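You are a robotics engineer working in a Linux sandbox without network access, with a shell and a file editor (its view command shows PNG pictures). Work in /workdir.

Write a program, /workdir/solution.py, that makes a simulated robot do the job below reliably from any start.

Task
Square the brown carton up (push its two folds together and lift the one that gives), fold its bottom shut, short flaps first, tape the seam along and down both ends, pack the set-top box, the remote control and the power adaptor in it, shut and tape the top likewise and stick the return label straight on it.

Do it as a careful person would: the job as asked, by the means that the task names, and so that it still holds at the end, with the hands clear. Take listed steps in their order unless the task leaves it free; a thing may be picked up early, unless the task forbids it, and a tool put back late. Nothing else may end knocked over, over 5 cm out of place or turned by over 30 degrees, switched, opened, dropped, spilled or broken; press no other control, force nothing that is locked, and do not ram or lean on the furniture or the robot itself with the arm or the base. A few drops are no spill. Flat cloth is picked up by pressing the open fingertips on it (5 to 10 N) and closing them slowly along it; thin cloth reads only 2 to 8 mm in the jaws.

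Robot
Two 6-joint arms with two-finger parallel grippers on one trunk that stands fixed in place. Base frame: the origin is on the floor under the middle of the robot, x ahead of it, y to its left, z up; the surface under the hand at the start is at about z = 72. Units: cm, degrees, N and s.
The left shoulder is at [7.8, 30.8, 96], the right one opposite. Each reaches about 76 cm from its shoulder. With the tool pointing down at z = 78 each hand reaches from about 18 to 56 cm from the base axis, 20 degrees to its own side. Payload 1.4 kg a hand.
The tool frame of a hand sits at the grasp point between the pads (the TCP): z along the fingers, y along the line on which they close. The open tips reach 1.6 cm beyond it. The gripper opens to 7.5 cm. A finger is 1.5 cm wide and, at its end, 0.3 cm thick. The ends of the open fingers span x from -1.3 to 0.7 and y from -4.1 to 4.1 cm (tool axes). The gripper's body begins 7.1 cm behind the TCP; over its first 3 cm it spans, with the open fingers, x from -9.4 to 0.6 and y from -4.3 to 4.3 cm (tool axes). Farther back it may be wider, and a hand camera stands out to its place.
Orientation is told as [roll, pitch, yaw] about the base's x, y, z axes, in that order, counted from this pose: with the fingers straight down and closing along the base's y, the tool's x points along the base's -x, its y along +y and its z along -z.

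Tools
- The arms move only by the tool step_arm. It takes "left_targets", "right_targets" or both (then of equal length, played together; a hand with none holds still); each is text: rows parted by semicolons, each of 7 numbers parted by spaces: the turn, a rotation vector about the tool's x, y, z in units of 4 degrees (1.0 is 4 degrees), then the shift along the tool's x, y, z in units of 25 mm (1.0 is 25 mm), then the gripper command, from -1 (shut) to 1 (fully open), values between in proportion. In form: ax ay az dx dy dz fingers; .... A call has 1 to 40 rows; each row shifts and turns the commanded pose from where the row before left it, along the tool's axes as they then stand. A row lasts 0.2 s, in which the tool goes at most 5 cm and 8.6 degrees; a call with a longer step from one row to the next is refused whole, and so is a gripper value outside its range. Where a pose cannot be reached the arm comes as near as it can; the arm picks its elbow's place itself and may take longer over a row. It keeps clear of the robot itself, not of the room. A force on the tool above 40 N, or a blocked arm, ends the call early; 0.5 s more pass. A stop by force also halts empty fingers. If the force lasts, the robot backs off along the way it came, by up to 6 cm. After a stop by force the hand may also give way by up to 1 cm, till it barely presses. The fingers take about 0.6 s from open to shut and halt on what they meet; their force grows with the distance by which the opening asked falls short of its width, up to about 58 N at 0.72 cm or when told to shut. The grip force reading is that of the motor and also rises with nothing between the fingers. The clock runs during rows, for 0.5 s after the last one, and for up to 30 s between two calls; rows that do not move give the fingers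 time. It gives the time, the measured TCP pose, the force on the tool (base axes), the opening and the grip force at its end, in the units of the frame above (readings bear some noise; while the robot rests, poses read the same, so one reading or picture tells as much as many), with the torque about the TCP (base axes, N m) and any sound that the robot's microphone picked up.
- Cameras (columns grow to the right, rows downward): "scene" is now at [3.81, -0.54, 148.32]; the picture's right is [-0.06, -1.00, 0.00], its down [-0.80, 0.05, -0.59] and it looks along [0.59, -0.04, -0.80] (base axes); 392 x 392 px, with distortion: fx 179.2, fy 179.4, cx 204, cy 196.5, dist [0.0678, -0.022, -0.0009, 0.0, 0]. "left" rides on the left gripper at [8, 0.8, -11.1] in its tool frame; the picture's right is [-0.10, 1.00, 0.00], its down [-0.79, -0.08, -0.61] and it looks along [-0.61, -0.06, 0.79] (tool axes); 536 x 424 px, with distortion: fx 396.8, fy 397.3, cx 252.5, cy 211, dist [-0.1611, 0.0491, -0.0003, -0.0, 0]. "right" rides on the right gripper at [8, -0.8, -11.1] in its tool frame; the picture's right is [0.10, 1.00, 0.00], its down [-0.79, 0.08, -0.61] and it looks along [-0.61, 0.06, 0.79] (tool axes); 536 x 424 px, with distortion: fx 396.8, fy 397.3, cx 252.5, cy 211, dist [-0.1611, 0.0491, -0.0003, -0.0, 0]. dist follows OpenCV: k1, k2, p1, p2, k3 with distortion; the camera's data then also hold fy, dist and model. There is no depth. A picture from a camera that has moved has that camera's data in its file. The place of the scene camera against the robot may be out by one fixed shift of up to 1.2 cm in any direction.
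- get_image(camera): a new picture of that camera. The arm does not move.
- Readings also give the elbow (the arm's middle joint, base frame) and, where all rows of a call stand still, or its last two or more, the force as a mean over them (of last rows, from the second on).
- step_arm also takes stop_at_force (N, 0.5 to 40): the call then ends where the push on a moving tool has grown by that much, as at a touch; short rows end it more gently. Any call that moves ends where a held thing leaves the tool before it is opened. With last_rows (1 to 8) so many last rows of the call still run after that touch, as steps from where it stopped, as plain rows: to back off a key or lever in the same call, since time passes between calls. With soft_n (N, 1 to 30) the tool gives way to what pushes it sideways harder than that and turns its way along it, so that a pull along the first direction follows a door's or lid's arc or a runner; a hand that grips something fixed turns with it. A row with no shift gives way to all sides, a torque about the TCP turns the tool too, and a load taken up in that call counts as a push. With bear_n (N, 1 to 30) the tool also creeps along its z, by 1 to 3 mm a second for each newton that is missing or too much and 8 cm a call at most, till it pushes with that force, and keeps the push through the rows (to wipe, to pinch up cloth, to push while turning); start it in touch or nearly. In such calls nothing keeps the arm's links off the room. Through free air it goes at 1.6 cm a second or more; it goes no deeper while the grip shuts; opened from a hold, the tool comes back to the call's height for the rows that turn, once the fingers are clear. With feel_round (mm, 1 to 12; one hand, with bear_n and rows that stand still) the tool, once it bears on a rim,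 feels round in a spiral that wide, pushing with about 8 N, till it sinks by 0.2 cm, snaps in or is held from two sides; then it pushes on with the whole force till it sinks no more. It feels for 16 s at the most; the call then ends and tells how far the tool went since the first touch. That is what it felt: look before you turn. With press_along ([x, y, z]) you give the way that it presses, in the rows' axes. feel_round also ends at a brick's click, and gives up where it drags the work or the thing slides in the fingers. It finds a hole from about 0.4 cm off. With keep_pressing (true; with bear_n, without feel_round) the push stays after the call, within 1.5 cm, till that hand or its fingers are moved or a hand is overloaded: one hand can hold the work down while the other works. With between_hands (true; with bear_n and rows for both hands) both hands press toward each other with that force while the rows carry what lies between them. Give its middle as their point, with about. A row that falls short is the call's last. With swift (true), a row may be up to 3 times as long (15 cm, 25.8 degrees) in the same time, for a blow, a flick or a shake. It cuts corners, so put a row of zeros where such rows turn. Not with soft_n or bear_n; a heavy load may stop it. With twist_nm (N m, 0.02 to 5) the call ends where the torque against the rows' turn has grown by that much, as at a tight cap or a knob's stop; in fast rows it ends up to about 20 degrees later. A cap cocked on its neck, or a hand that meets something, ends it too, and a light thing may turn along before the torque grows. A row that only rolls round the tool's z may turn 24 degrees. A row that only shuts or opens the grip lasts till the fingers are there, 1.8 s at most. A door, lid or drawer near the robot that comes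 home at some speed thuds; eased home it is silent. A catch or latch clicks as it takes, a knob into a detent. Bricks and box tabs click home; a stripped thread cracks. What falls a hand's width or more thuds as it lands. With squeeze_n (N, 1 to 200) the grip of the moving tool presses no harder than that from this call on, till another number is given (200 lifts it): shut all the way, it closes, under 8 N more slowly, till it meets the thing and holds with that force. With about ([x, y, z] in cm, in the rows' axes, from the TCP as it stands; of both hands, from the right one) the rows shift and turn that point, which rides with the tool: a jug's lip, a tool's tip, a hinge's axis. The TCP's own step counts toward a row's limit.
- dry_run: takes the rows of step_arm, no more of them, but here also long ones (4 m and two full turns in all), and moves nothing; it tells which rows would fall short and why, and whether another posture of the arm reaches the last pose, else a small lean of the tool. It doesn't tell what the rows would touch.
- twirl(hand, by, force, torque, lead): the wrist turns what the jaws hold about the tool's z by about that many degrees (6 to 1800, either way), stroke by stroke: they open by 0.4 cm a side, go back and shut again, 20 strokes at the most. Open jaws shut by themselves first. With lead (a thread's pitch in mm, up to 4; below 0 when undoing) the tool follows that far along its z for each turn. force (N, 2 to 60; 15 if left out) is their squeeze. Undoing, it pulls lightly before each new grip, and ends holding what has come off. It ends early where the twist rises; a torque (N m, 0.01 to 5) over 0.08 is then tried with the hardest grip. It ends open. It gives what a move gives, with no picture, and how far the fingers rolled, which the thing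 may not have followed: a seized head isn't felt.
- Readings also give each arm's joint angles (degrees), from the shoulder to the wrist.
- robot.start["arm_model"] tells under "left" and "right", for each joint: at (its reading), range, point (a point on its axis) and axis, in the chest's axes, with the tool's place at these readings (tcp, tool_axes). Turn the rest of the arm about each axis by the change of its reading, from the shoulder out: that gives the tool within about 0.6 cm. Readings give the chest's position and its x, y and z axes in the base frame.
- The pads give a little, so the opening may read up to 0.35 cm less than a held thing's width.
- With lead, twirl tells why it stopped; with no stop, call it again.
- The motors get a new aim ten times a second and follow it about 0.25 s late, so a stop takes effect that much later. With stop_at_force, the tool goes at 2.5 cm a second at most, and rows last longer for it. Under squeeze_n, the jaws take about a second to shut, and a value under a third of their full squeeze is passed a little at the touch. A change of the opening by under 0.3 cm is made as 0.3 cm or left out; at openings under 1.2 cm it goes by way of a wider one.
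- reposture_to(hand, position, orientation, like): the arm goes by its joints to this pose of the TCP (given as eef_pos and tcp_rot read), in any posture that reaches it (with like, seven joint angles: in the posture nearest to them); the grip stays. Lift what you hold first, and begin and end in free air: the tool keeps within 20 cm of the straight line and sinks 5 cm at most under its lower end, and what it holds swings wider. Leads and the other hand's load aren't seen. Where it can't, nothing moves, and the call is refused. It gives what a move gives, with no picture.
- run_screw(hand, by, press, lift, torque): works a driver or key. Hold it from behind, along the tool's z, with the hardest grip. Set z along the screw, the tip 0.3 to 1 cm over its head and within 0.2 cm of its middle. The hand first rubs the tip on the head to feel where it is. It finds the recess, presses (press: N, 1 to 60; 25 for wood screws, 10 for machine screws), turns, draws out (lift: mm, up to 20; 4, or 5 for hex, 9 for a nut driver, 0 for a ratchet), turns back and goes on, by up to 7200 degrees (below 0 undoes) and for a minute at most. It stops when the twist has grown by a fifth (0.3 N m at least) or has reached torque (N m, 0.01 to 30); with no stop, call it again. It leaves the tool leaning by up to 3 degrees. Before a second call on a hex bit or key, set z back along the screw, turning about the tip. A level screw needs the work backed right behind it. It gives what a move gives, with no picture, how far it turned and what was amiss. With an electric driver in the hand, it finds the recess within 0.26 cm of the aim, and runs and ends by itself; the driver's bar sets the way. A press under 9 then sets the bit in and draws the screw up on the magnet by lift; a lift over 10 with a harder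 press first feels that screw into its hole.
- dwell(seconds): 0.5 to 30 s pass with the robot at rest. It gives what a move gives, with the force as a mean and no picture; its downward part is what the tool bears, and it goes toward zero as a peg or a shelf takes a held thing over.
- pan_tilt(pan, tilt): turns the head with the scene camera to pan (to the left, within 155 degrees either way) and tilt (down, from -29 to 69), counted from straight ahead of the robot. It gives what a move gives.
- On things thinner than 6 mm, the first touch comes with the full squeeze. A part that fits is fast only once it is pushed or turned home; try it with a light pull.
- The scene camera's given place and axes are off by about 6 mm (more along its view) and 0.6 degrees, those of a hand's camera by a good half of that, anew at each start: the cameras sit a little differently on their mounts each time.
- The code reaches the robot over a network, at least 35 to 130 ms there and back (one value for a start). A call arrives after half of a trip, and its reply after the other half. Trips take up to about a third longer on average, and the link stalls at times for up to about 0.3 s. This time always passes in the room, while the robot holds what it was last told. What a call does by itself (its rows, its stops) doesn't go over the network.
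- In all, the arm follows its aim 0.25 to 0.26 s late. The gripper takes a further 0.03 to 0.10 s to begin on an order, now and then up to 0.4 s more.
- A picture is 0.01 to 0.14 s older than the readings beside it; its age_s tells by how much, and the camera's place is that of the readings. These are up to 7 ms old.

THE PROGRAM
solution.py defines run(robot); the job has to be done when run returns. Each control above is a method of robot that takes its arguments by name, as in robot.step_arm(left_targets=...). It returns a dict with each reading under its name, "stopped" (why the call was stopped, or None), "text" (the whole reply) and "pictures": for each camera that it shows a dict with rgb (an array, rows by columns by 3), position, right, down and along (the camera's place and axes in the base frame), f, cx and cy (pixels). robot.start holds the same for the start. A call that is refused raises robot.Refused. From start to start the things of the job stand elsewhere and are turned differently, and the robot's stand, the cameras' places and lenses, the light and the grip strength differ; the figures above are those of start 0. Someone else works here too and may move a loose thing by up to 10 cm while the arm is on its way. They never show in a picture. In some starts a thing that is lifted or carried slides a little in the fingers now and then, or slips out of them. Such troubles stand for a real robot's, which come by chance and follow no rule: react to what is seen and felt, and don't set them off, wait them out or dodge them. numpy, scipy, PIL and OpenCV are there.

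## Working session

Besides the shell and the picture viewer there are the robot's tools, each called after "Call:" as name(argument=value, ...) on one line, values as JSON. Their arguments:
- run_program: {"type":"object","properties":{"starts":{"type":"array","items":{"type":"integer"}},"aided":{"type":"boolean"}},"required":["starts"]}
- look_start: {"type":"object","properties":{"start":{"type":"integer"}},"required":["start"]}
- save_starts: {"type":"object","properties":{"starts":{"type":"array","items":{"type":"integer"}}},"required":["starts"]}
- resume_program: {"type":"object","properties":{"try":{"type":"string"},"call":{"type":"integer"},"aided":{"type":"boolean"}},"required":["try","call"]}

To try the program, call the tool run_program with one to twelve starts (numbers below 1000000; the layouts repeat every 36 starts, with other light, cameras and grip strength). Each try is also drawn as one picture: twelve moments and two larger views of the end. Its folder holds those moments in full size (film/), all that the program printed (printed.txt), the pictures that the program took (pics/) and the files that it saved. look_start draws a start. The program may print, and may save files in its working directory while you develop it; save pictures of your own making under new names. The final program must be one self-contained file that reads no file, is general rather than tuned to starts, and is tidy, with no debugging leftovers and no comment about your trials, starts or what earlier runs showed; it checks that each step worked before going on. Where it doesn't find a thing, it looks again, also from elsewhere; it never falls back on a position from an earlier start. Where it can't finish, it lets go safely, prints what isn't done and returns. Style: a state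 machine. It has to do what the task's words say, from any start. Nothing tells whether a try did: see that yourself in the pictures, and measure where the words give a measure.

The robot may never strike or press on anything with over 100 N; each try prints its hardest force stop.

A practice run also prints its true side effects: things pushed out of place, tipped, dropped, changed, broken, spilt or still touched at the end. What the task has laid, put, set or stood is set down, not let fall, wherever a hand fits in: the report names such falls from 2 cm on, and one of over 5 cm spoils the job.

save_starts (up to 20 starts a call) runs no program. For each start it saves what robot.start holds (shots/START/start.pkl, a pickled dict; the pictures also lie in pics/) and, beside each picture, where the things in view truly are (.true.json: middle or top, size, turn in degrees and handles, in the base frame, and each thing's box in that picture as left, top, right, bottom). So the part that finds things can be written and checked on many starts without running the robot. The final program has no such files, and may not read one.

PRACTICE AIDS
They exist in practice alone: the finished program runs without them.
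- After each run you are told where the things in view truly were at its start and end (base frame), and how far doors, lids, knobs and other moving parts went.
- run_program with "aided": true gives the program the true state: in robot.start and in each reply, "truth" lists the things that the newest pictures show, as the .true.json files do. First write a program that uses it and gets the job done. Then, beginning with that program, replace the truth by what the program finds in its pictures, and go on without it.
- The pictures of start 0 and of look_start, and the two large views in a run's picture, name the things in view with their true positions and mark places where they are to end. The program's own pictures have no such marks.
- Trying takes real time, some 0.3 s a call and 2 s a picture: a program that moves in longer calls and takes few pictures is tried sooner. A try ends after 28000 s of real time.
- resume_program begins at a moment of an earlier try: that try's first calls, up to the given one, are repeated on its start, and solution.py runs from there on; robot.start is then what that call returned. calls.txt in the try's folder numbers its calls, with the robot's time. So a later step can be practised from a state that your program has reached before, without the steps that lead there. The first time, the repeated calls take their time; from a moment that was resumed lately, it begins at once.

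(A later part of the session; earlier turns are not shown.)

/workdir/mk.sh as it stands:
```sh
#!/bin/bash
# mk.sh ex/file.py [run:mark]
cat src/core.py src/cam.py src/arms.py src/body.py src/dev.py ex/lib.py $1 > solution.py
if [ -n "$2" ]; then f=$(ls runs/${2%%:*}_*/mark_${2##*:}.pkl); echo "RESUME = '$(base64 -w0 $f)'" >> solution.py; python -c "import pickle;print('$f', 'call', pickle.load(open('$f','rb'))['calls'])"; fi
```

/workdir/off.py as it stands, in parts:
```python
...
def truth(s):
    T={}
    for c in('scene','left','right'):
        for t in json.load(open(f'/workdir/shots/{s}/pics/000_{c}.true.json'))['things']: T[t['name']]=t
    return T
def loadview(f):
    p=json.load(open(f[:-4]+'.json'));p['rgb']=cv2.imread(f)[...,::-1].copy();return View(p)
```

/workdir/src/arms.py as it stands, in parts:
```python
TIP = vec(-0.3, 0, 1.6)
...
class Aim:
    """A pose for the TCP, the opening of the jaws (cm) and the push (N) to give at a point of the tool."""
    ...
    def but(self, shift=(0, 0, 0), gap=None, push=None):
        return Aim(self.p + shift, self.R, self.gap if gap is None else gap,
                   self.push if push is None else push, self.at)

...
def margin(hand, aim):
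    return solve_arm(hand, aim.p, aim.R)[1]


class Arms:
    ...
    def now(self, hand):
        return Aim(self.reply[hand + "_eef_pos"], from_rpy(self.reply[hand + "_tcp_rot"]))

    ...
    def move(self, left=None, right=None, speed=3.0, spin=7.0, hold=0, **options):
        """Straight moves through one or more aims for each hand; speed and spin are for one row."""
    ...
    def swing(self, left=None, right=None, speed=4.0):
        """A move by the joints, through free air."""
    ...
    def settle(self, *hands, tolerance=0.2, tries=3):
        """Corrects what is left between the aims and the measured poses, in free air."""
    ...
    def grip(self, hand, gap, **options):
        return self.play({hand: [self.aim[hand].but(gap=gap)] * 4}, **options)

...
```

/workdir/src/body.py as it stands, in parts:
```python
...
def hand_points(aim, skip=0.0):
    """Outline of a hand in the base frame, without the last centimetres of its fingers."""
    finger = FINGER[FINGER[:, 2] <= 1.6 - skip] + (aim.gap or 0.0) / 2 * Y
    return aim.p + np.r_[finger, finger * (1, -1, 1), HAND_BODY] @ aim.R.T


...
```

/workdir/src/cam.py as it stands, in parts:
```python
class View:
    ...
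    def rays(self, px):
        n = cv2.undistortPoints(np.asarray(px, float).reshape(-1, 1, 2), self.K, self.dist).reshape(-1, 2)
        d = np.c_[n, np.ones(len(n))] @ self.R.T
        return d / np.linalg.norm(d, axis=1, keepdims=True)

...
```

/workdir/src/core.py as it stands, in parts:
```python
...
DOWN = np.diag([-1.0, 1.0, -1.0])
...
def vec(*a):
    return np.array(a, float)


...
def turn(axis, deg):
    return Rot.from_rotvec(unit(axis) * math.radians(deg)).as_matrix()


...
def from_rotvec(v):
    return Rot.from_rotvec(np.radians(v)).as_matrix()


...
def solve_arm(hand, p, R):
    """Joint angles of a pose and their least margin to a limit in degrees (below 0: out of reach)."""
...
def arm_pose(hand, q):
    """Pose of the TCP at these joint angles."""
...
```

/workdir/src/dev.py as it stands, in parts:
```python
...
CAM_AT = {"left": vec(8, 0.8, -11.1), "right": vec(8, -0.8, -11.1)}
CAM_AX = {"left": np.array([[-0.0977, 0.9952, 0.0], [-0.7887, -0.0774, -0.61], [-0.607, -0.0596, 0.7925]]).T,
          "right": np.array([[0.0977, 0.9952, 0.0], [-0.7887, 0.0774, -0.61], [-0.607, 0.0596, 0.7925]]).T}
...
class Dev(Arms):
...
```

```bash
cd /workdir; cat ex/t3.py ex/t4.py ex/l1.py; ls runs/036_start14 runs/036_start14/pics | head -60; cat runs/036_start14/printed.txt | tail -30; cat mont.py crop.py off.py
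```

```text
def run(robot):
    d = Dev(robot)
    d.move(d.aim['left'].but(12 * Y), d.aim['right'].but(-12 * Y))
    carry(d, (45, -15), 130)
    d.swing(Aim((30, 35, 97), DOWN), Aim((30, -40, 97), DOWN))
    park(d, (49, -50), 42); takegun(d)
    c, t, n = pose(d); d.mem['pose'] = (c, t, n)
    d.swing(right=gun_aim(c - 18 * t + 6 * Z, t, -10)); d.settle('right'); gunstate(d, 'scene'); d.mark('gun')
    holdflaps(d, c, t); d.view('left'); d.mark('hold')
    roll(d, ((-14, 0, -10, (0, 0)), (-12.4, 0, -10, (4, 0)), (-12.4, 4.8, -10, (4, 0)), (-12.0, 6.3, -10, (1, 0)), (-11, 6.6, -8, (0, 0)), (-10.3, 6.3, -8, (0, -2)), (-10, 6.3, -8, (0, -5)), (1, 6.3, 0, (0, -6))), 'left'); d.mark('half')
    a = d.aim['left']; d.move([a.but(push=(0, 0, 0)), a.but(3 * Z + 2 * t, push=(0, 0, 0))], speed=1)
    H = tip_at(c + 6 * t + 5.8 * n + 5.2 * Z, turn(Z, -102) @ turn(Y, -68) @ turn(Z, 65) @ DOWN, 0)
    d.move([a.but(5 * Z + 3 * t + 6 * n, gap=0, push=(0, 0, 0)), H.but(3 * Z)]); d.settle('left'); d.move(H.but(push=-10 * Z), speed=1); d.show('left'); state(d, 'scene'); d.view('left'); d.mark('side')
    roll(d, ((7, 6.3, 10, (0, -6)), (10.8, 6.3, 22, (0, -5)), (11, 6.3, 30, (0, 0)), (12.6, 5.6, 40, (0, 0)), (12.4, 4.5, 45, (-2, 0))), 'scene')
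    roll(d, ((12.4, 4.3, 45, (-4, 0)), (12.4, 0, 47, (-4, 0))), 'scene'); d.view('left'); d.show('left'); d.mark('wall')
    roll(d, ((12.4, 0, 38, (-4, 0)), (12.6, 0, 30, (-4, 0)), (13, 0, 20, (-4, 0)), (13.5, 0, 10, (-3, 0))), 'left')
    roll(d, ((15, 0, 10, (0, 0)), (15, 12, 10, (0, 0)),), 'left'); d.view('scene')
def run(robot):
    d = Dev(robot); c, t, n = d.mem['pose']
    roll(d, ((12.4, 0, 42, (-4, 0)), (12.4, 0, 37, (-4, 0)), (12.6, 0, 37, (0, 0)), (15, 0.5, 37, (0, 0)), (15, 12, 20, (0, 0)), (-5, 12, 0, (0, 0))))
    a = d.aim['left']; d.move([a.but(push=(0, 0, 0)), a.but(4 * Z + 2 * n, push=(0, 0, 0))], speed=1)
    putgun(d)
    d.swing(d.look('left', c + 32 * t + 12 * Z, c + 11 * t + 2 * Z, gap=7.5), d.look('right', c - 25 * t - 14 * n + 8 * Z, c - 11 * t + 2 * Z, gap=7.5)); d.view('left'); d.view('right'); d.mark('taped')
    d.move(d.aim['left'].but(5 * Z), d.aim['right'].but(8 * Z))
    tumble(d, 4.5, 9, 7.6, 12.4, (46, -15), 92); d.mark('lying')
    tumble(d, 3.5, 4.2, 5.2, 7.6, (44, -15), 92); d.mark('upright')
def lab(d, cam=None, tag=''):
    T = d.T(cam); n = d.now('left')
    print(tag, 'tip[%s] o%.2f F[%s]' % (f1(n.tip), d.opening('left'), f1(d.force('left'))), {k: v for k, v in T.get('return label', {}).items() if k in ('centre', 'yaw', 'tilt', 'size')})
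def run(robot):
    d = Dev(robot); T = d.T('scene'); L = T['return label']; c, t, n = pose(d)
    f = turn(Z, L['yaw'] + 90) @ X; end = vec(*L['centre']) - 5 * f
    z = unit(f - 0.2 * Z); R = max((axes(z, s * np.cross(Z, f)) for s in (1, -1)), key=lambda R: margin('left', tip_at(end, R)))
    a = tip_at(end + 1.7 * f, R, 3.0); print(margin('left', a), to_rpy(R))
    d.move(d.aim['left'].but(8 * Z)); d.swing(a.but(-6 * f + 6 * Z), Aim((30, -40, 97), DOWN)); d.move(a.but(-4 * f)); d.settle('left'); lab(d, 'left')
    d.move(a, speed=1); d.settle('left'); lab(d, 'left'); d.grip('left', 0); lab(d, 'left'); d.mark('pinch')
    for s in (1, 3, 6, 9, 12):
        d.move(a.but(-s * f + 0.1 * s * Z, gap=0), speed=0.7); lab(d, 'left' if s in (3, 12) else None, s)
    d.move(a.but(-12 * f + 16 * Z, gap=0)); lab(d, 'left'); d.view('scene'); d.mark('peeled')
runs/036_start14:
calls.txt
film
film.png
mark_peeled.pkl
mark_pinch.pkl
pics
printed.txt
solution.py

runs/036_start14/pics:
208_right.json
208_right.png
209_scene.json
209_scene.png
210_scene.json
210_scene.png
214_left.json
214_left.png
216_left.json
216_left.png
218_left.json
218_left.png
221_left.json
221_left.png
226_left.json
226_left.png
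228_left.json
228_left.png
229_scene.json
229_scene.png
34.45919037499175 [ 78.69  -0.   -73.  ]
 tip[55.4 8.8 79.5] o3.04 F[-1.5 1.8 2.4] {'centre': [62.3, 10.9, 79.5], 'size': [6.0, 10.0, 0.0], 'yaw': -73.0, 'tilt': 0}
 tip[59.1 9.9 79.5] o3.04 F[-4.1 3.7 3.4] {'centre': [62.3, 10.9, 79.5], 'size': [6.0, 10.0, 0.0], 'yaw': -73.0, 'tilt': 0}
 tip[59.3 9.8 80.2] o0.39 F[-4.4 2.5 1.6] {'centre': [62.2, 10.9, 79.6], 'size': [6.0, 10.0, 0.0], 'yaw': -73.0, 'tilt': 0}
MARK pinch 182
1 tip[59.0 9.5 80.3] o0.39 F[11.0 -2.3 -5.9] {'centre': [62.2, 10.9, 79.6], 'size': [6.0, 10.0, 0.0], 'yaw': -73.0, 'tilt': 0}
3 tip[58.1 9.5 80.3] o0.39 F[14.4 0.5 -4.8] {'centre': [61.3, 10.9, 79.7], 'size': [6.0, 10.0, 0.0], 'yaw': -75.0, 'tilt': 0}
6 tip[55.0 8.8 80.3] o0.39 F[12.8 0.5 -4.9] {'centre': [58.2, 10.3, 79.8], 'size': [6.0, 10.0, 0.0], 'yaw': -74.0, 'tilt': 0}
9 tip[52.0 8.1 80.2] o0.43 F[14.4 0.1 -7.2] {'centre': [55.3, 9.6, 79.9], 'size': [6.0, 10.0, 0.0], 'yaw': -73.0, 'tilt': 0}
12 tip[48.9 7.3 80.2] o0.43 F[11.4 2.1 -7.1] {'centre': [52.2, 8.8, 79.9], 'size': [6.0, 10.0, 0.0], 'yaw': -73.0, 'tilt': 0}
 tip[46.6 6.6 86.0] o0.31 F[5.9 -5.1 -22.1] {'centre': [49.4, 7.6, 83.7], 'size': [6.0, 10.0, 0.0], 'yaw': -82.0, 'tilt': 28}
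MARK peeled 192
import sys,cv2,numpy as np
# usage: mont.py out cols scale files... ; hand pictures are turned by 180
out,cols,sc=sys.argv[1],int(sys.argv[2]),float(sys.argv[3]);ims=[]
for f in sys.argv[4:]:
    im=cv2.imread(f)
    if ('left' in f.split('/')[-1] or 'right' in f.split('/')[-1]): im=im[::-1,::-1].copy()
    im=cv2.resize(im,None,fx=sc,fy=sc,interpolation=cv2.INTER_CUBIC if sc>1 else cv2.INTER_AREA)
    cv2.putText(im,f.split('/')[-1][:-4],(4,14),0,0.5,(0,255,255),1);ims.append(im)
H=max(i.shape[0] for i in ims);W=max(i.shape[1] for i in ims)
ims=[cv2.copyMakeBorder(i,0,H-i.shape[0],0,W-i.shape[1],0) for i in ims]
while len(ims)%cols: ims.append(ims[0]*0)
cv2.imwrite(out,np.vstack([np.hstack(ims[i:i+cols]) for i in range(0,len(ims),cols)]))
import sys,cv2,numpy as np,glob,os,json
from off import *
# crop.py cols size x y z half files...: scene crops round a point, hand pictures whole
cols,S=int(sys.argv[1]),int(sys.argv[2]);c=vec(*map(float,sys.argv[3:6]));half=int(sys.argv[6]);ims=[]
for f in sys.argv[7:]:
    im=cv2.imread(f);b=os.path.basename(f)
    if 'scene' in b:
        u,v=loadview(f).project(c).astype(int);im=cv2.copyMakeBorder(im,half,half,half,half,0)[v:v+2*half,u:u+2*half];im=cv2.resize(im,(S,S),interpolation=cv2.INTER_CUBIC)
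    else:
        im=cv2.resize(im[::-1,::-1],(S,int(S*424/536)),interpolation=cv2.INTER_AREA);im=cv2.copyMakeBorder(im,0,S-im.shape[0],0,0,0)
    im=(255*(im/255.)**0.8).astype(np.uint8);cv2.putText(im,b[:-4],(4,14),0,0.5,(0,255,255),1);ims.append(im)
while len(ims)%cols: ims.append(ims[0]*0)
cv2.imwrite('v/a.png',np.vstack([np.hstack(ims[i:i+cols]) for i in range(0,len(ims),cols)]))
import pickle,json,glob,sys,os
exec(open('/workdir/src/core.py').read()+open('/workdir/src/cam.py').read()+open('/workdir/src/arms.py').read()+open('/workdir/src/body.py').read()+open('/workdir/src/dev.py').read())
def truth(s):
    T={}
    for c in('scene','left','right'):
        for t in json.load(open(f'/workdir/shots/{s}/pics/000_{c}.true.json'))['things']: T[t['name']]=t
    return T
def loadview(f):
    p=json.load(open(f[:-4]+'.json'));p['rgb']=cv2.imread(f)[...,::-1].copy();return View(p)
```

```bash
cd /workdir; python mont.py v/a.png 3 1 runs/036_start14/pics/{214,216,218,221,226,228}_left.png
```

```text
(no output)
```

View /workdir/v/a.png

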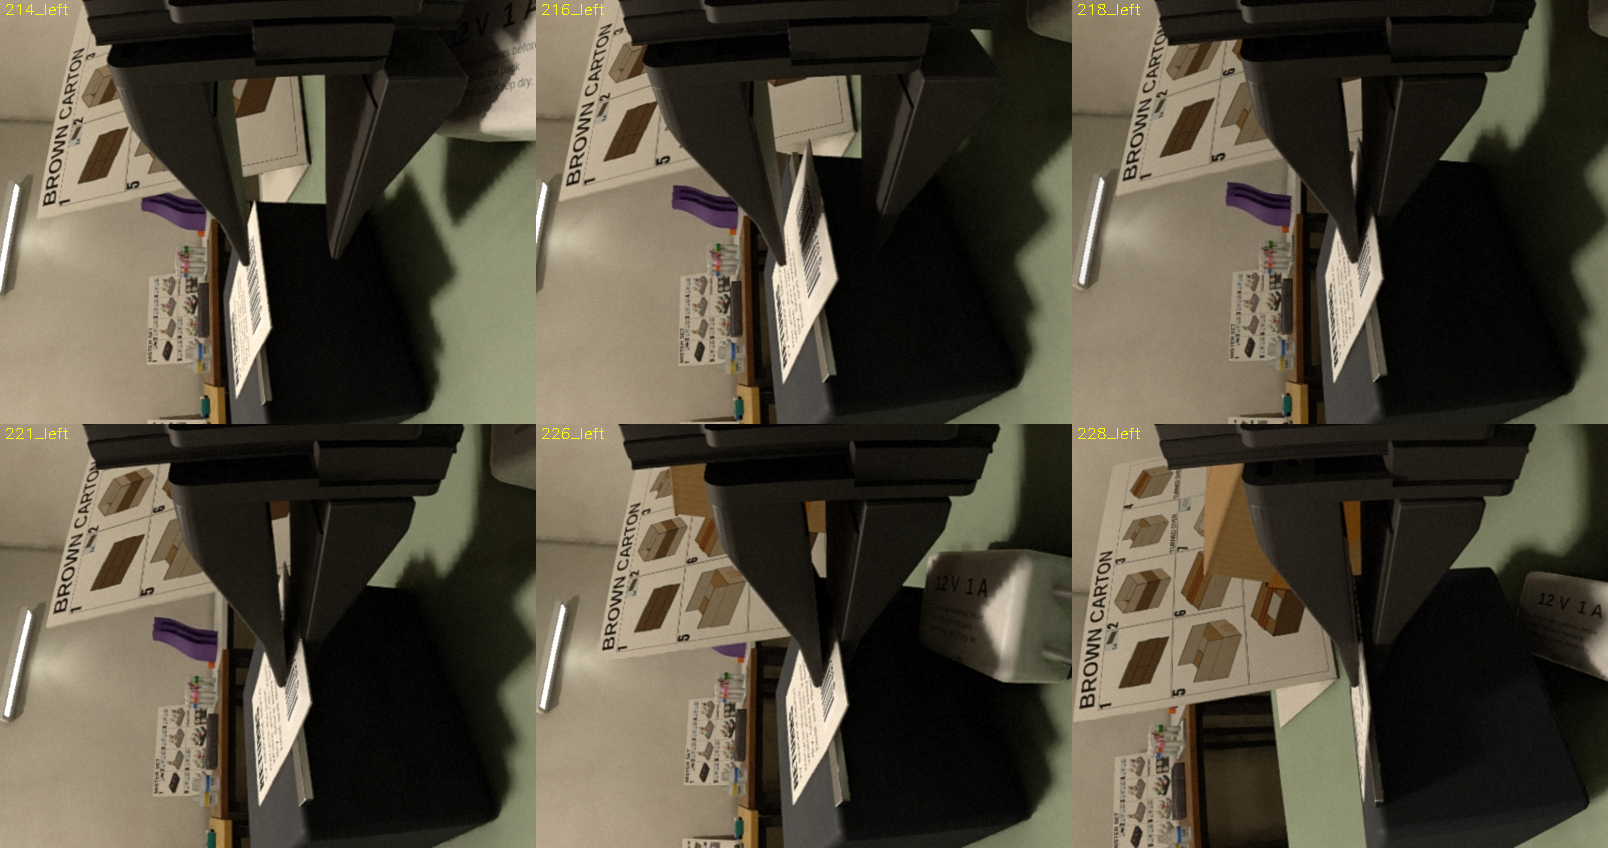

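```bash
cd /workdir; cat > /tmp/a.py <<'E'
from off import *
v=loadview('runs/036_start14/pics/216_left.png')
im=v.rgb[::-1,::-1]
cv2.imwrite('v/a.png',cv2.resize((255*(im[100:424,150:450,::-1]/255.)**0.6).astype(np.uint8),None,fx=3,fy=3,interpolation=cv2.INTER_CUBIC))
print(v.at, v.R)
T=truth(14); print(T['return label'],T['label feeder'])
E
PYTHONPATH=. python /tmp/a.py
```

```text
Traceback (most recent call last):
  File "/tmp/a.py", line 1, in <module>
    from off import *
  File "/workdir/off.py", line 2, in <module>
    exec(open('/workdir/src/core.py').read()+open('/workdir/src/cam.py').read()+open('/workdir/src/arms.py').read()+open('/workdir/src/body.py').read()+open('/workdir/src/dev.py').read())
    ~~~~^^^^^^^^^^^^^^^^^^^^^^^^^^^^^^^^^^^^^^^^^^^^^^^^^^^^^^^^^^^^^^^^^^^^^^^^^^^^^^^^^^^^^^^^^^^^^^^^^^^^^^^^^^^^^^^^^^^^^^^^^^^^^^^^^^^^^^^^^^^^^^^^^^^^^^^^^^^^^^^^^^^^^^^^^^^^^^^^^^^
  File "<string>", line 3, in <module>
ModuleNotFoundError: No module named 'cv2'
```

View /workdir/v/a.png

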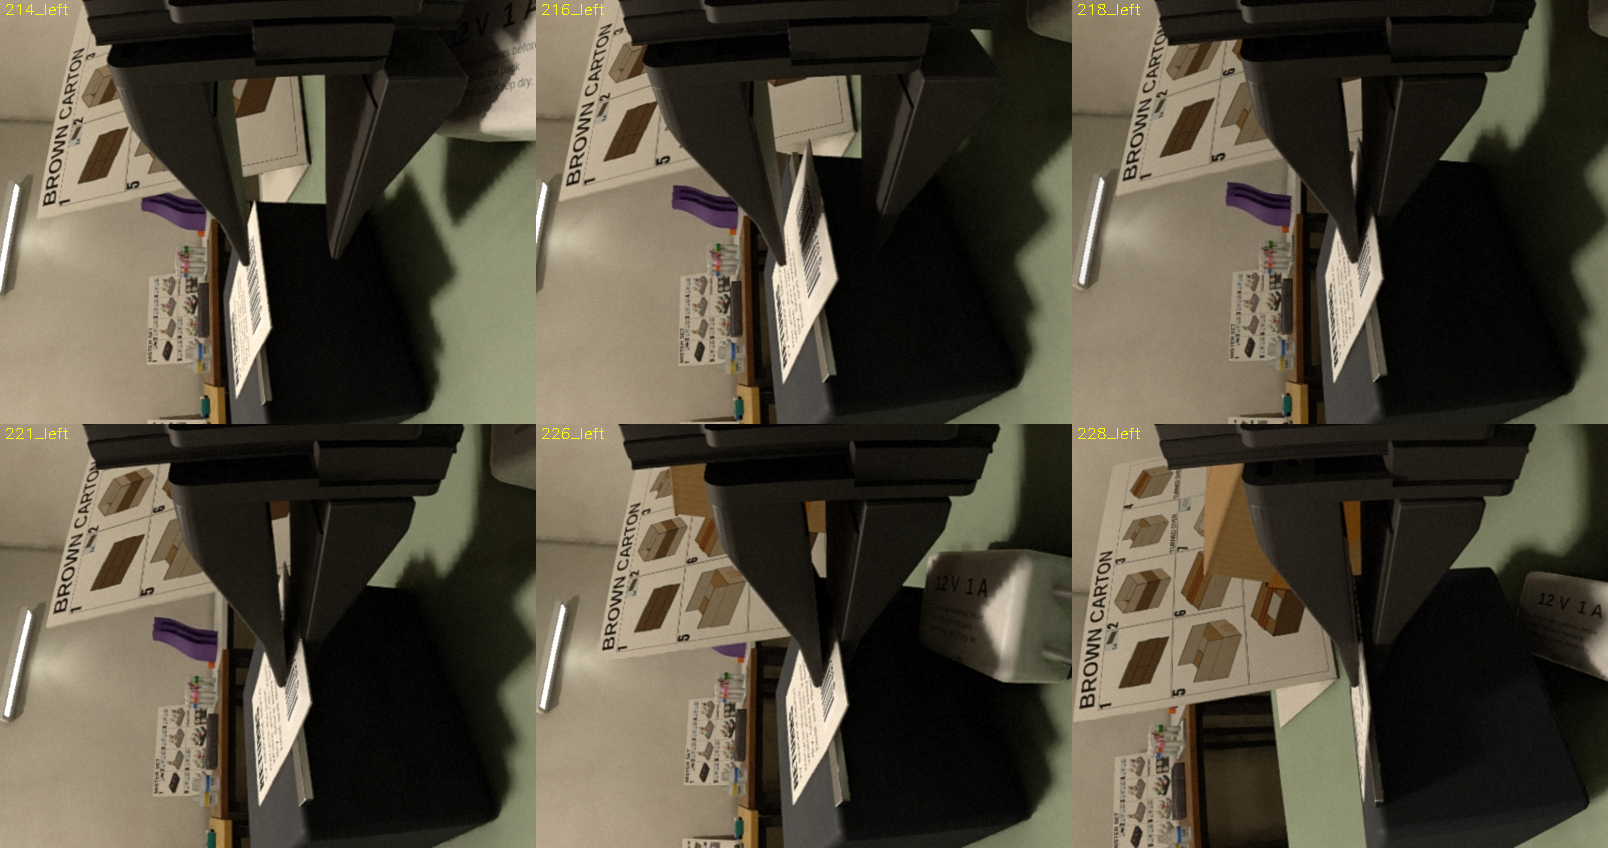

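```bash
cd /workdir; python - < /tmp/a.py
```

```text
[44.84 14.29 82.82] [[ 0.21 -0.36  0.91]
 [-0.04 -0.93 -0.36]
 [ 0.98  0.04 -0.21]]
{'name': 'return label', 'centre': [62.3, 10.9, 79.5], 'size': [6.0, 10.0, 0.0], 'yaw': -73.0, 'tilt': 0, 'foot_top_z': [79.4, 79.6], 'box': [471, 303, 513, 348]} {'name': 'label feeder', 'centre': [65.4, 11.8, 75.7], 'size': [12.0, 11.8, 7.5], 'yaw': -73.0, 'tilt': 0, 'foot_top_z': [72.0, 79.5], 'box': [440, 270, 533, 373]}
```

View /workdir/v/a.png

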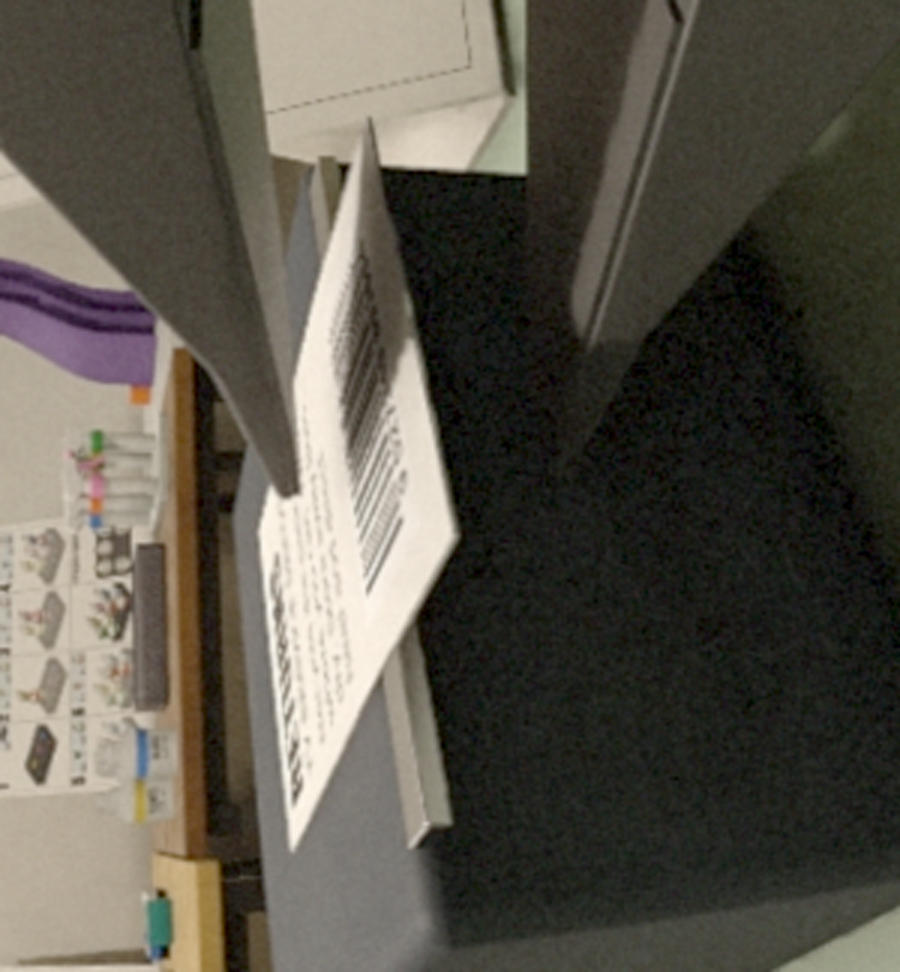

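```bash
cd /workdir; cat > /tmp/a.py <<'E'
from off import *
v=loadview('runs/036_start14/pics/216_left.png')
def px(p): return np.array([535-(150+p[0]/3), 423-(100+p[1]/3)])
P=np.array([px(p) for p in [(370,120),(457,540),(292,850),(260,530)]])
for L,W in ((10,6),(6,10)):
    O=np.array([[-L/2,-W/2,0],[-L/2,W/2,0],[L/2,W/2,0],[L/2,-W/2,0]],float)
    ok,r,t=cv2.solvePnP(O,P,v.K,v.dist,flags=cv2.SOLVEPNP_IPPE)
    e=cv2.projectPoints(O,r,t,v.K,v.dist)[0][:,0]-P
    R=cv2.Rodrigues(r)[0]; print(L,W,np.abs(e).max(), v.at+v.R@t[:,0], (v.R@R))
    cam=-R.T@t[:,0]
    for name,p in (('bar near front top',(428,825)),('bar far',(320,160))):
        d=R.T@v.R.T@v.rays([px(p)])[0]; print(name, cam+d*(-cam[2]/d[2]))
    tip=CAM_AX['left'].T@(TIP-CAM_AT['left']); print('tip', R.T@(tip-t[:,0]))
E
python - < /tmp/a.py; python crop.py 2 500 62 11 79 25 shots/14/pics/000_scene.png runs/036_start14/pics/210_scene.png; python - <<'E'
import cv2,numpy as np
a=cv2.imread('/workdir/v/a.png');b=cv2.imread('/workdir/shots/14/pics/000_left.png')[::-1,::-1]
b=cv2.resize(b,(632,500));cv2.imwrite('/workdir/v/a.png',np.hstack([a,b]))
E
```

```text
10 6 0.23369812249930533 [61.28 10.87 80.16] [[ 0.95 -0.32 -0.05]
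 [ 0.32  0.95  0.03]
 [ 0.04 -0.04  1.  ]]
bar near front top [-2.6   4.96  0.  ]
bar far [-2.59 -4.9   0.  ]
tip [-2.44 -0.13 -0.49]
6 10 13.630804095765825 [60.68 11.05 79.8 ] [[-0.24  0.92 -0.3 ]
 [ 0.9   0.33  0.28]
 [ 0.36 -0.2  -0.91]]
bar near front top [-4.01 25.02  0.  ]
bar far [ 0.17 -6.92  0.  ]
tip [-0.67 -1.83  0.39]
```

View /workdir/v/a.png

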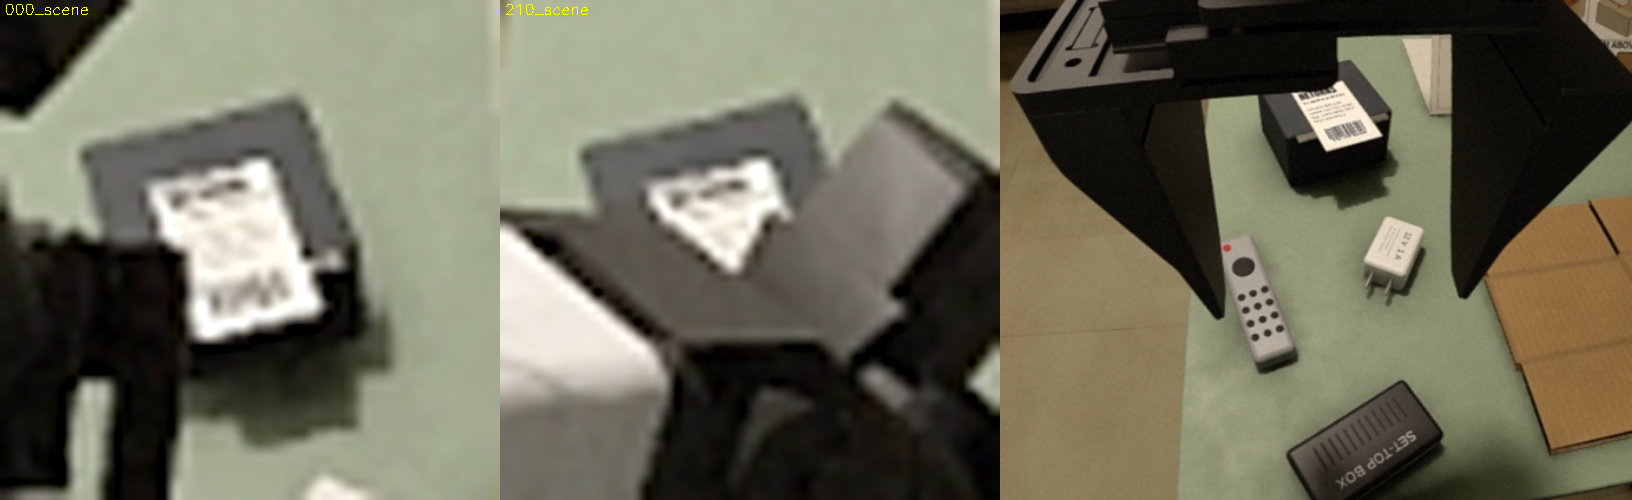

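```bash
cd /workdir; cat lay.py; python - <<'E'
from off import *
T=truth(14)
for k,v in T.items(): print(k,{a:b for a,b in v.items() if a not in('name','box')})
E
```

```text
from off import *
ims=[]
for s in range(36):
    v=View(pickle.load(open(f'shots/{s}/start.pkl','rb'))['pictures']['scene']);T=truth(s)
    st=0.4;im=v.plane(vec(100,45,72),-Y,-X,(125,85),st)[...,::-1].copy()
    im=np.clip(im*1.4,0,255).astype(np.uint8)
    def box(c,sz,yaw,col):
        u=vec(math.cos(math.radians(yaw)),math.sin(math.radians(yaw)));w=vec(-u[1],u[0])
        P=[np.array(c[:2])+a*u*sz[0]/2+b*w*sz[1]/2 for a,b in((1,1),(1,-1),(-1,-1),(-1,1))]
        cv2.polylines(im,[np.array([[(45-p[1])/st,(100-p[0])/st] for p in P]).astype(np.int32)],True,col,1)
    t=T['brown carton inside'];y=math.radians(t['yaw']);u=vec(math.cos(y),math.sin(y));w=vec(-u[1],u[0])
    box(np.array(t['top'][:2])+4.2*w+7.5*u,(37,24.8),t['yaw'],(0,255,255))
    for n in('set-top box','remote control','power adaptor','return label','blue tape gun'):
        if n in T: box(T[n]['centre'],T[n]['size'],T[n]['yaw'],(255,0,255))
    cv2.putText(im,str(s),(3,14),0,.5,(0,255,255),2);ims.append(im)
cv2.imwrite('v/a.png',np.vstack([np.hstack(ims[i:i+6]) for i in range(0,36,6)]))
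brown carton {'centre': [41.0, -13.4, 72.2], 'size': [22.0, 9.6, 0.4], 'yaw': -88.0, 'tilt': 0, 'foot_top_z': [72.0, 72.3]}
set-top box {'centre': [30.5, 11.8, 73.4], 'size': [11.0, 5.6, 2.8], 'yaw': 117.0, 'tilt': 0, 'foot_top_z': [72.0, 74.8]}
brown carton inside {'top': [36.8, -13.5, 79.8], 'size': [20.8, 13.8], 'yaw': -88.0}
remote control {'centre': [44.9, 20.1, 73.0], 'size': [13.5, 3.8, 2.0], 'yaw': 17.0, 'tilt': 0, 'foot_top_z': [72.0, 74.0]}
power adaptor {'centre': [47.5, 6.9, 73.5], 'size': [7.9, 4.2, 3.0], 'yaw': 150.0, 'tilt': 0, 'foot_top_z': [72.0, 75.0]}
return label {'centre': [62.3, 10.9, 79.5], 'size': [6.0, 10.0, 0.0], 'yaw': -73.0, 'tilt': 0, 'foot_top_z': [79.4, 79.6]}
brown carton front bottom flap {'centre': [32.3, -13.7, 72.2], 'handles': [[29.2, -10.3, 72.2]], 'moves': 'turns', 'axis': [-0.04, 1.0, 0.0], 'pivot': [36.2, -13.6, 72.2], 'now': 0.0, 'shut_open': [90.0, 0.0]}
brown carton left bottom flap {'centre': [32.6, -10.2, 72.8], 'handles': [[29.7, -12.7, 72.9]], 'moves': 'turns', 'axis': [0.04, -1.0, 0.03], 'pivot': [36.4, -10.0, 72.8], 'now': 0.0, 'shut_open': [90.0, 0.0]}
brown carton left wall {'centre': [40.8, -9.9, 72.8], 'moves': 'turns', 'axis': [-1.0, -0.04, 0.0], 'pivot': [41.1, -17.4, 72.9], 'now': 2.0, 'shut_open': [90.0, 0.0]}
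brown carton back bottom flap {'centre': [32.9, -28.7, 73.1], 'handles': [[30.1, -32.4, 73.1]], 'moves': 'turns', 'axis': [0.04, -1.0, 0.0], 'pivot': [36.8, -28.5, 73.1], 'now': 0.0, 'shut_open': [90.0, 0.0]}
brown carton back wall {'centre': [41.6, -28.4, 73.1], 'moves': 'turns', 'axis': [-1.0, -0.04, 0.0], 'pivot': [42.0, -39.3, 72.9], 'now': 178.0, 'shut_open': [90.0, 0.0]}
brown carton front top flap {'centre': [49.6, -13.0, 72.2], 'handles': [[52.6, -12.9, 72.2]], 'moves': 'turns', 'axis': [0.04, -1.0, 0.0], 'pivot': [45.8, -13.2, 72.2], 'now': 0.0, 'shut_open': [90.0, 0.0]}
brown carton left top flap {'centre': [49.1, -9.5, 72.8], 'handles': [[52.0, -9.4, 72.8]], 'moves': 'turns', 'axis': [-0.04, 1.0, -0.03], 'pivot': [45.3, -9.7, 72.8], 'now': 0.0, 'shut_open': [90.0, 0.0]}
brown carton back top flap {'centre': [50.2, -28.0, 73.1], 'handles': [[53.2, -27.9, 73.1]], 'moves': 'turns', 'axis': [-0.04, 1.0, 0.0], 'pivot': [46.4, -28.2, 73.1], 'now': 0.0, 'shut_open': [90.0, 0.0]}
blue tape gun {'centre': [51.7, -46.1, 74.9], 'size': [30.7, 12.5, 5.8], 'yaw': -2.0, 'tilt': 0, 'foot_top_z': [72.0, 77.8], 'handles': [[42.3, -47.5, 74.9]]}
label feeder {'centre': [65.4, 11.8, 75.7], 'size': [12.0, 11.8, 7.5], 'yaw': -73.0, 'tilt': 0, 'foot_top_z': [72.0, 79.5]}
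```

```bash
cd /workdir; python lay.py
```

```text
(no output)
```

View /workdir/v/a.png

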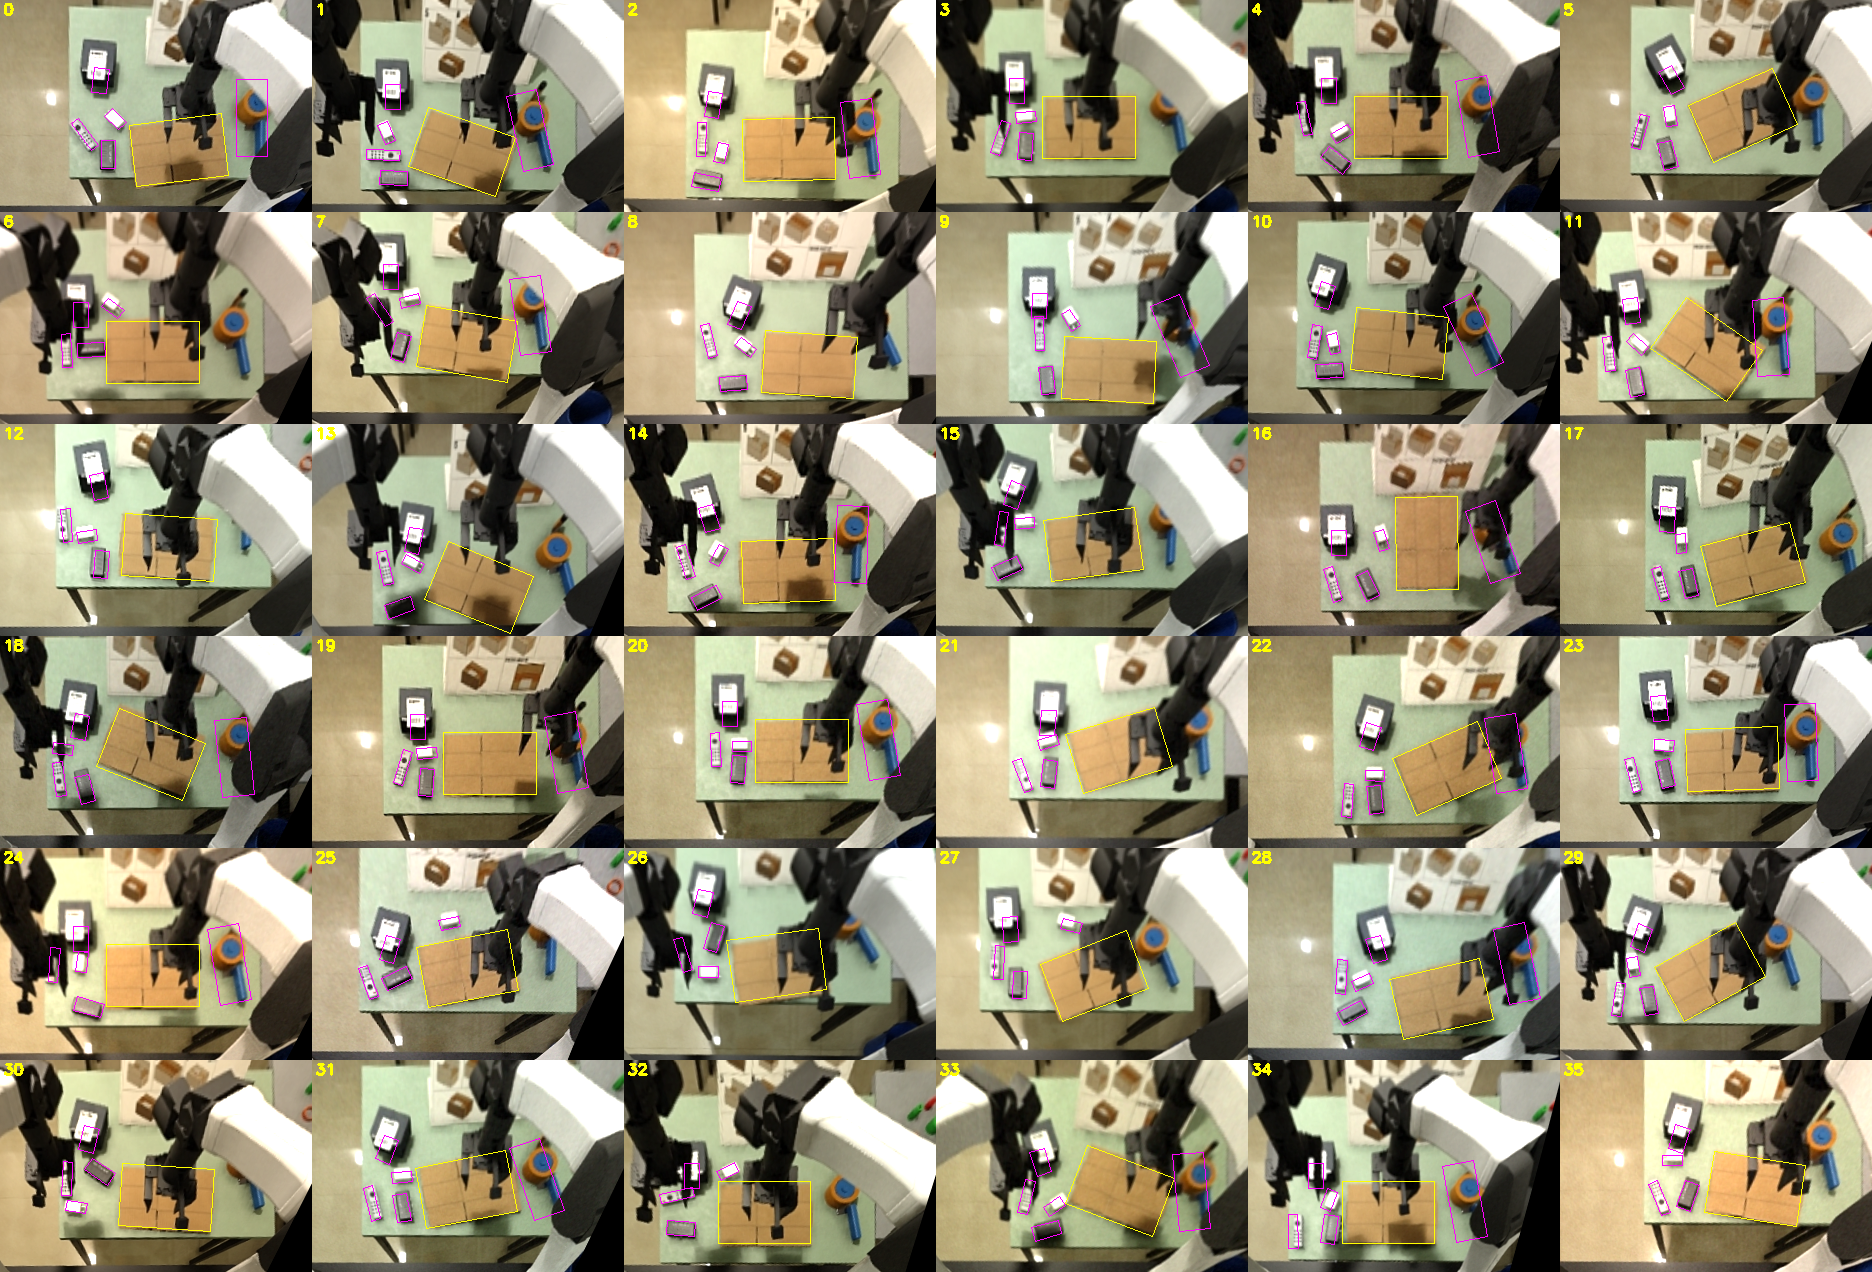

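```bash
cd /workdir; cat > ex/k1.py <<'E'
def run(robot):
    d = Dev(robot); d.swing(Aim((30, 35, 97), DOWN), Aim((28, -45, 97), DOWN)); T = d.T('scene'); r = T['remote control']
    R = max((turn(Z, r['yaw'] + k) @ DOWN for k in (0, 180, -180)), key=lambda R: margin('left', Aim(vec(*r['centre']) + 0.9 * Z, R)))
    a = Aim(vec(*r['centre']) + 0.9 * Z, R, 6)
    d.swing(a.but(10 * Z)); d.settle('left'); d.move(a, speed=2); d.settle('left'); d.grip('left', 0); d.move(a.but(16 * Z, gap=0))
    rng = np.random.default_rng(1); out = []; d.T('left')
    while len(out) < 70:
        p = rng.uniform((30, -15, 86), (62, 45, 102)); R = from_rotvec(rng.normal(0, 40, 3)) @ turn(Y, -25) @ DOWN
        b = Aim(p, R, 0); q1, m = solve_arm('left', p, R); q0 = d.last_q['left']
        if m < 6 or q1[2] < 25: continue
        way = [Aim(*arm_pose('left', q0 + (q1 - q0) * s)) for s in np.linspace(0, 1, 9)]
        if any(hand_points(w)[:, 2].min() < 83 or w.p[2] - 7 * abs(w.R[2, 0]) < 82 or not 27 < w.p[0] < 66 or w.p[1] < -17 or hand_points(w)[:, 0].min() < 18 for w in way): continue
        d.swing(b); t = d.T().get('remote control'); n = d.now('left')
        out.append((n.p, n.R, d.reply['left_joint angles'] if 'left_joint angles' in d.reply else None, t, q1 - q0, solve_arm('left', *d.sent['left'])[0]))
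    pickle.dump(out, open('k.pkl', 'wb')); print(out[-1], d.reply.keys())
    d.swing(a.but(16 * Z, gap=0)); d.move(a.but(gap=0), speed=2); d.grip('left', 6); d.move(a.but(12 * Z))
E
./mk.sh ex/k1.py; python - <<'E'
from off import *
for s in (14,2,8,22,28):
    r=truth(s)['remote control'];print(s,r['centre'],r['yaw'],max(margin('left',Aim(vec(*r['centre'])+10.9*Z,turn(Z,r['yaw']+k)@DOWN)) for k in (0,180)))
E
```

```text
14 [44.9, 20.1, 73.0] 17.0 29.051742200742297
2 [44.3, 14.0, 73.0] -1.0 26.01854895620383
8 [48.5, 10.9, 73.0] 14.0 12.246337016082052
22 [34.2, 5.1, 73.0] 175.0 33.251649249639854
28 [48.4, 7.6, 73.0] 176.0 1.2754634168706502
```

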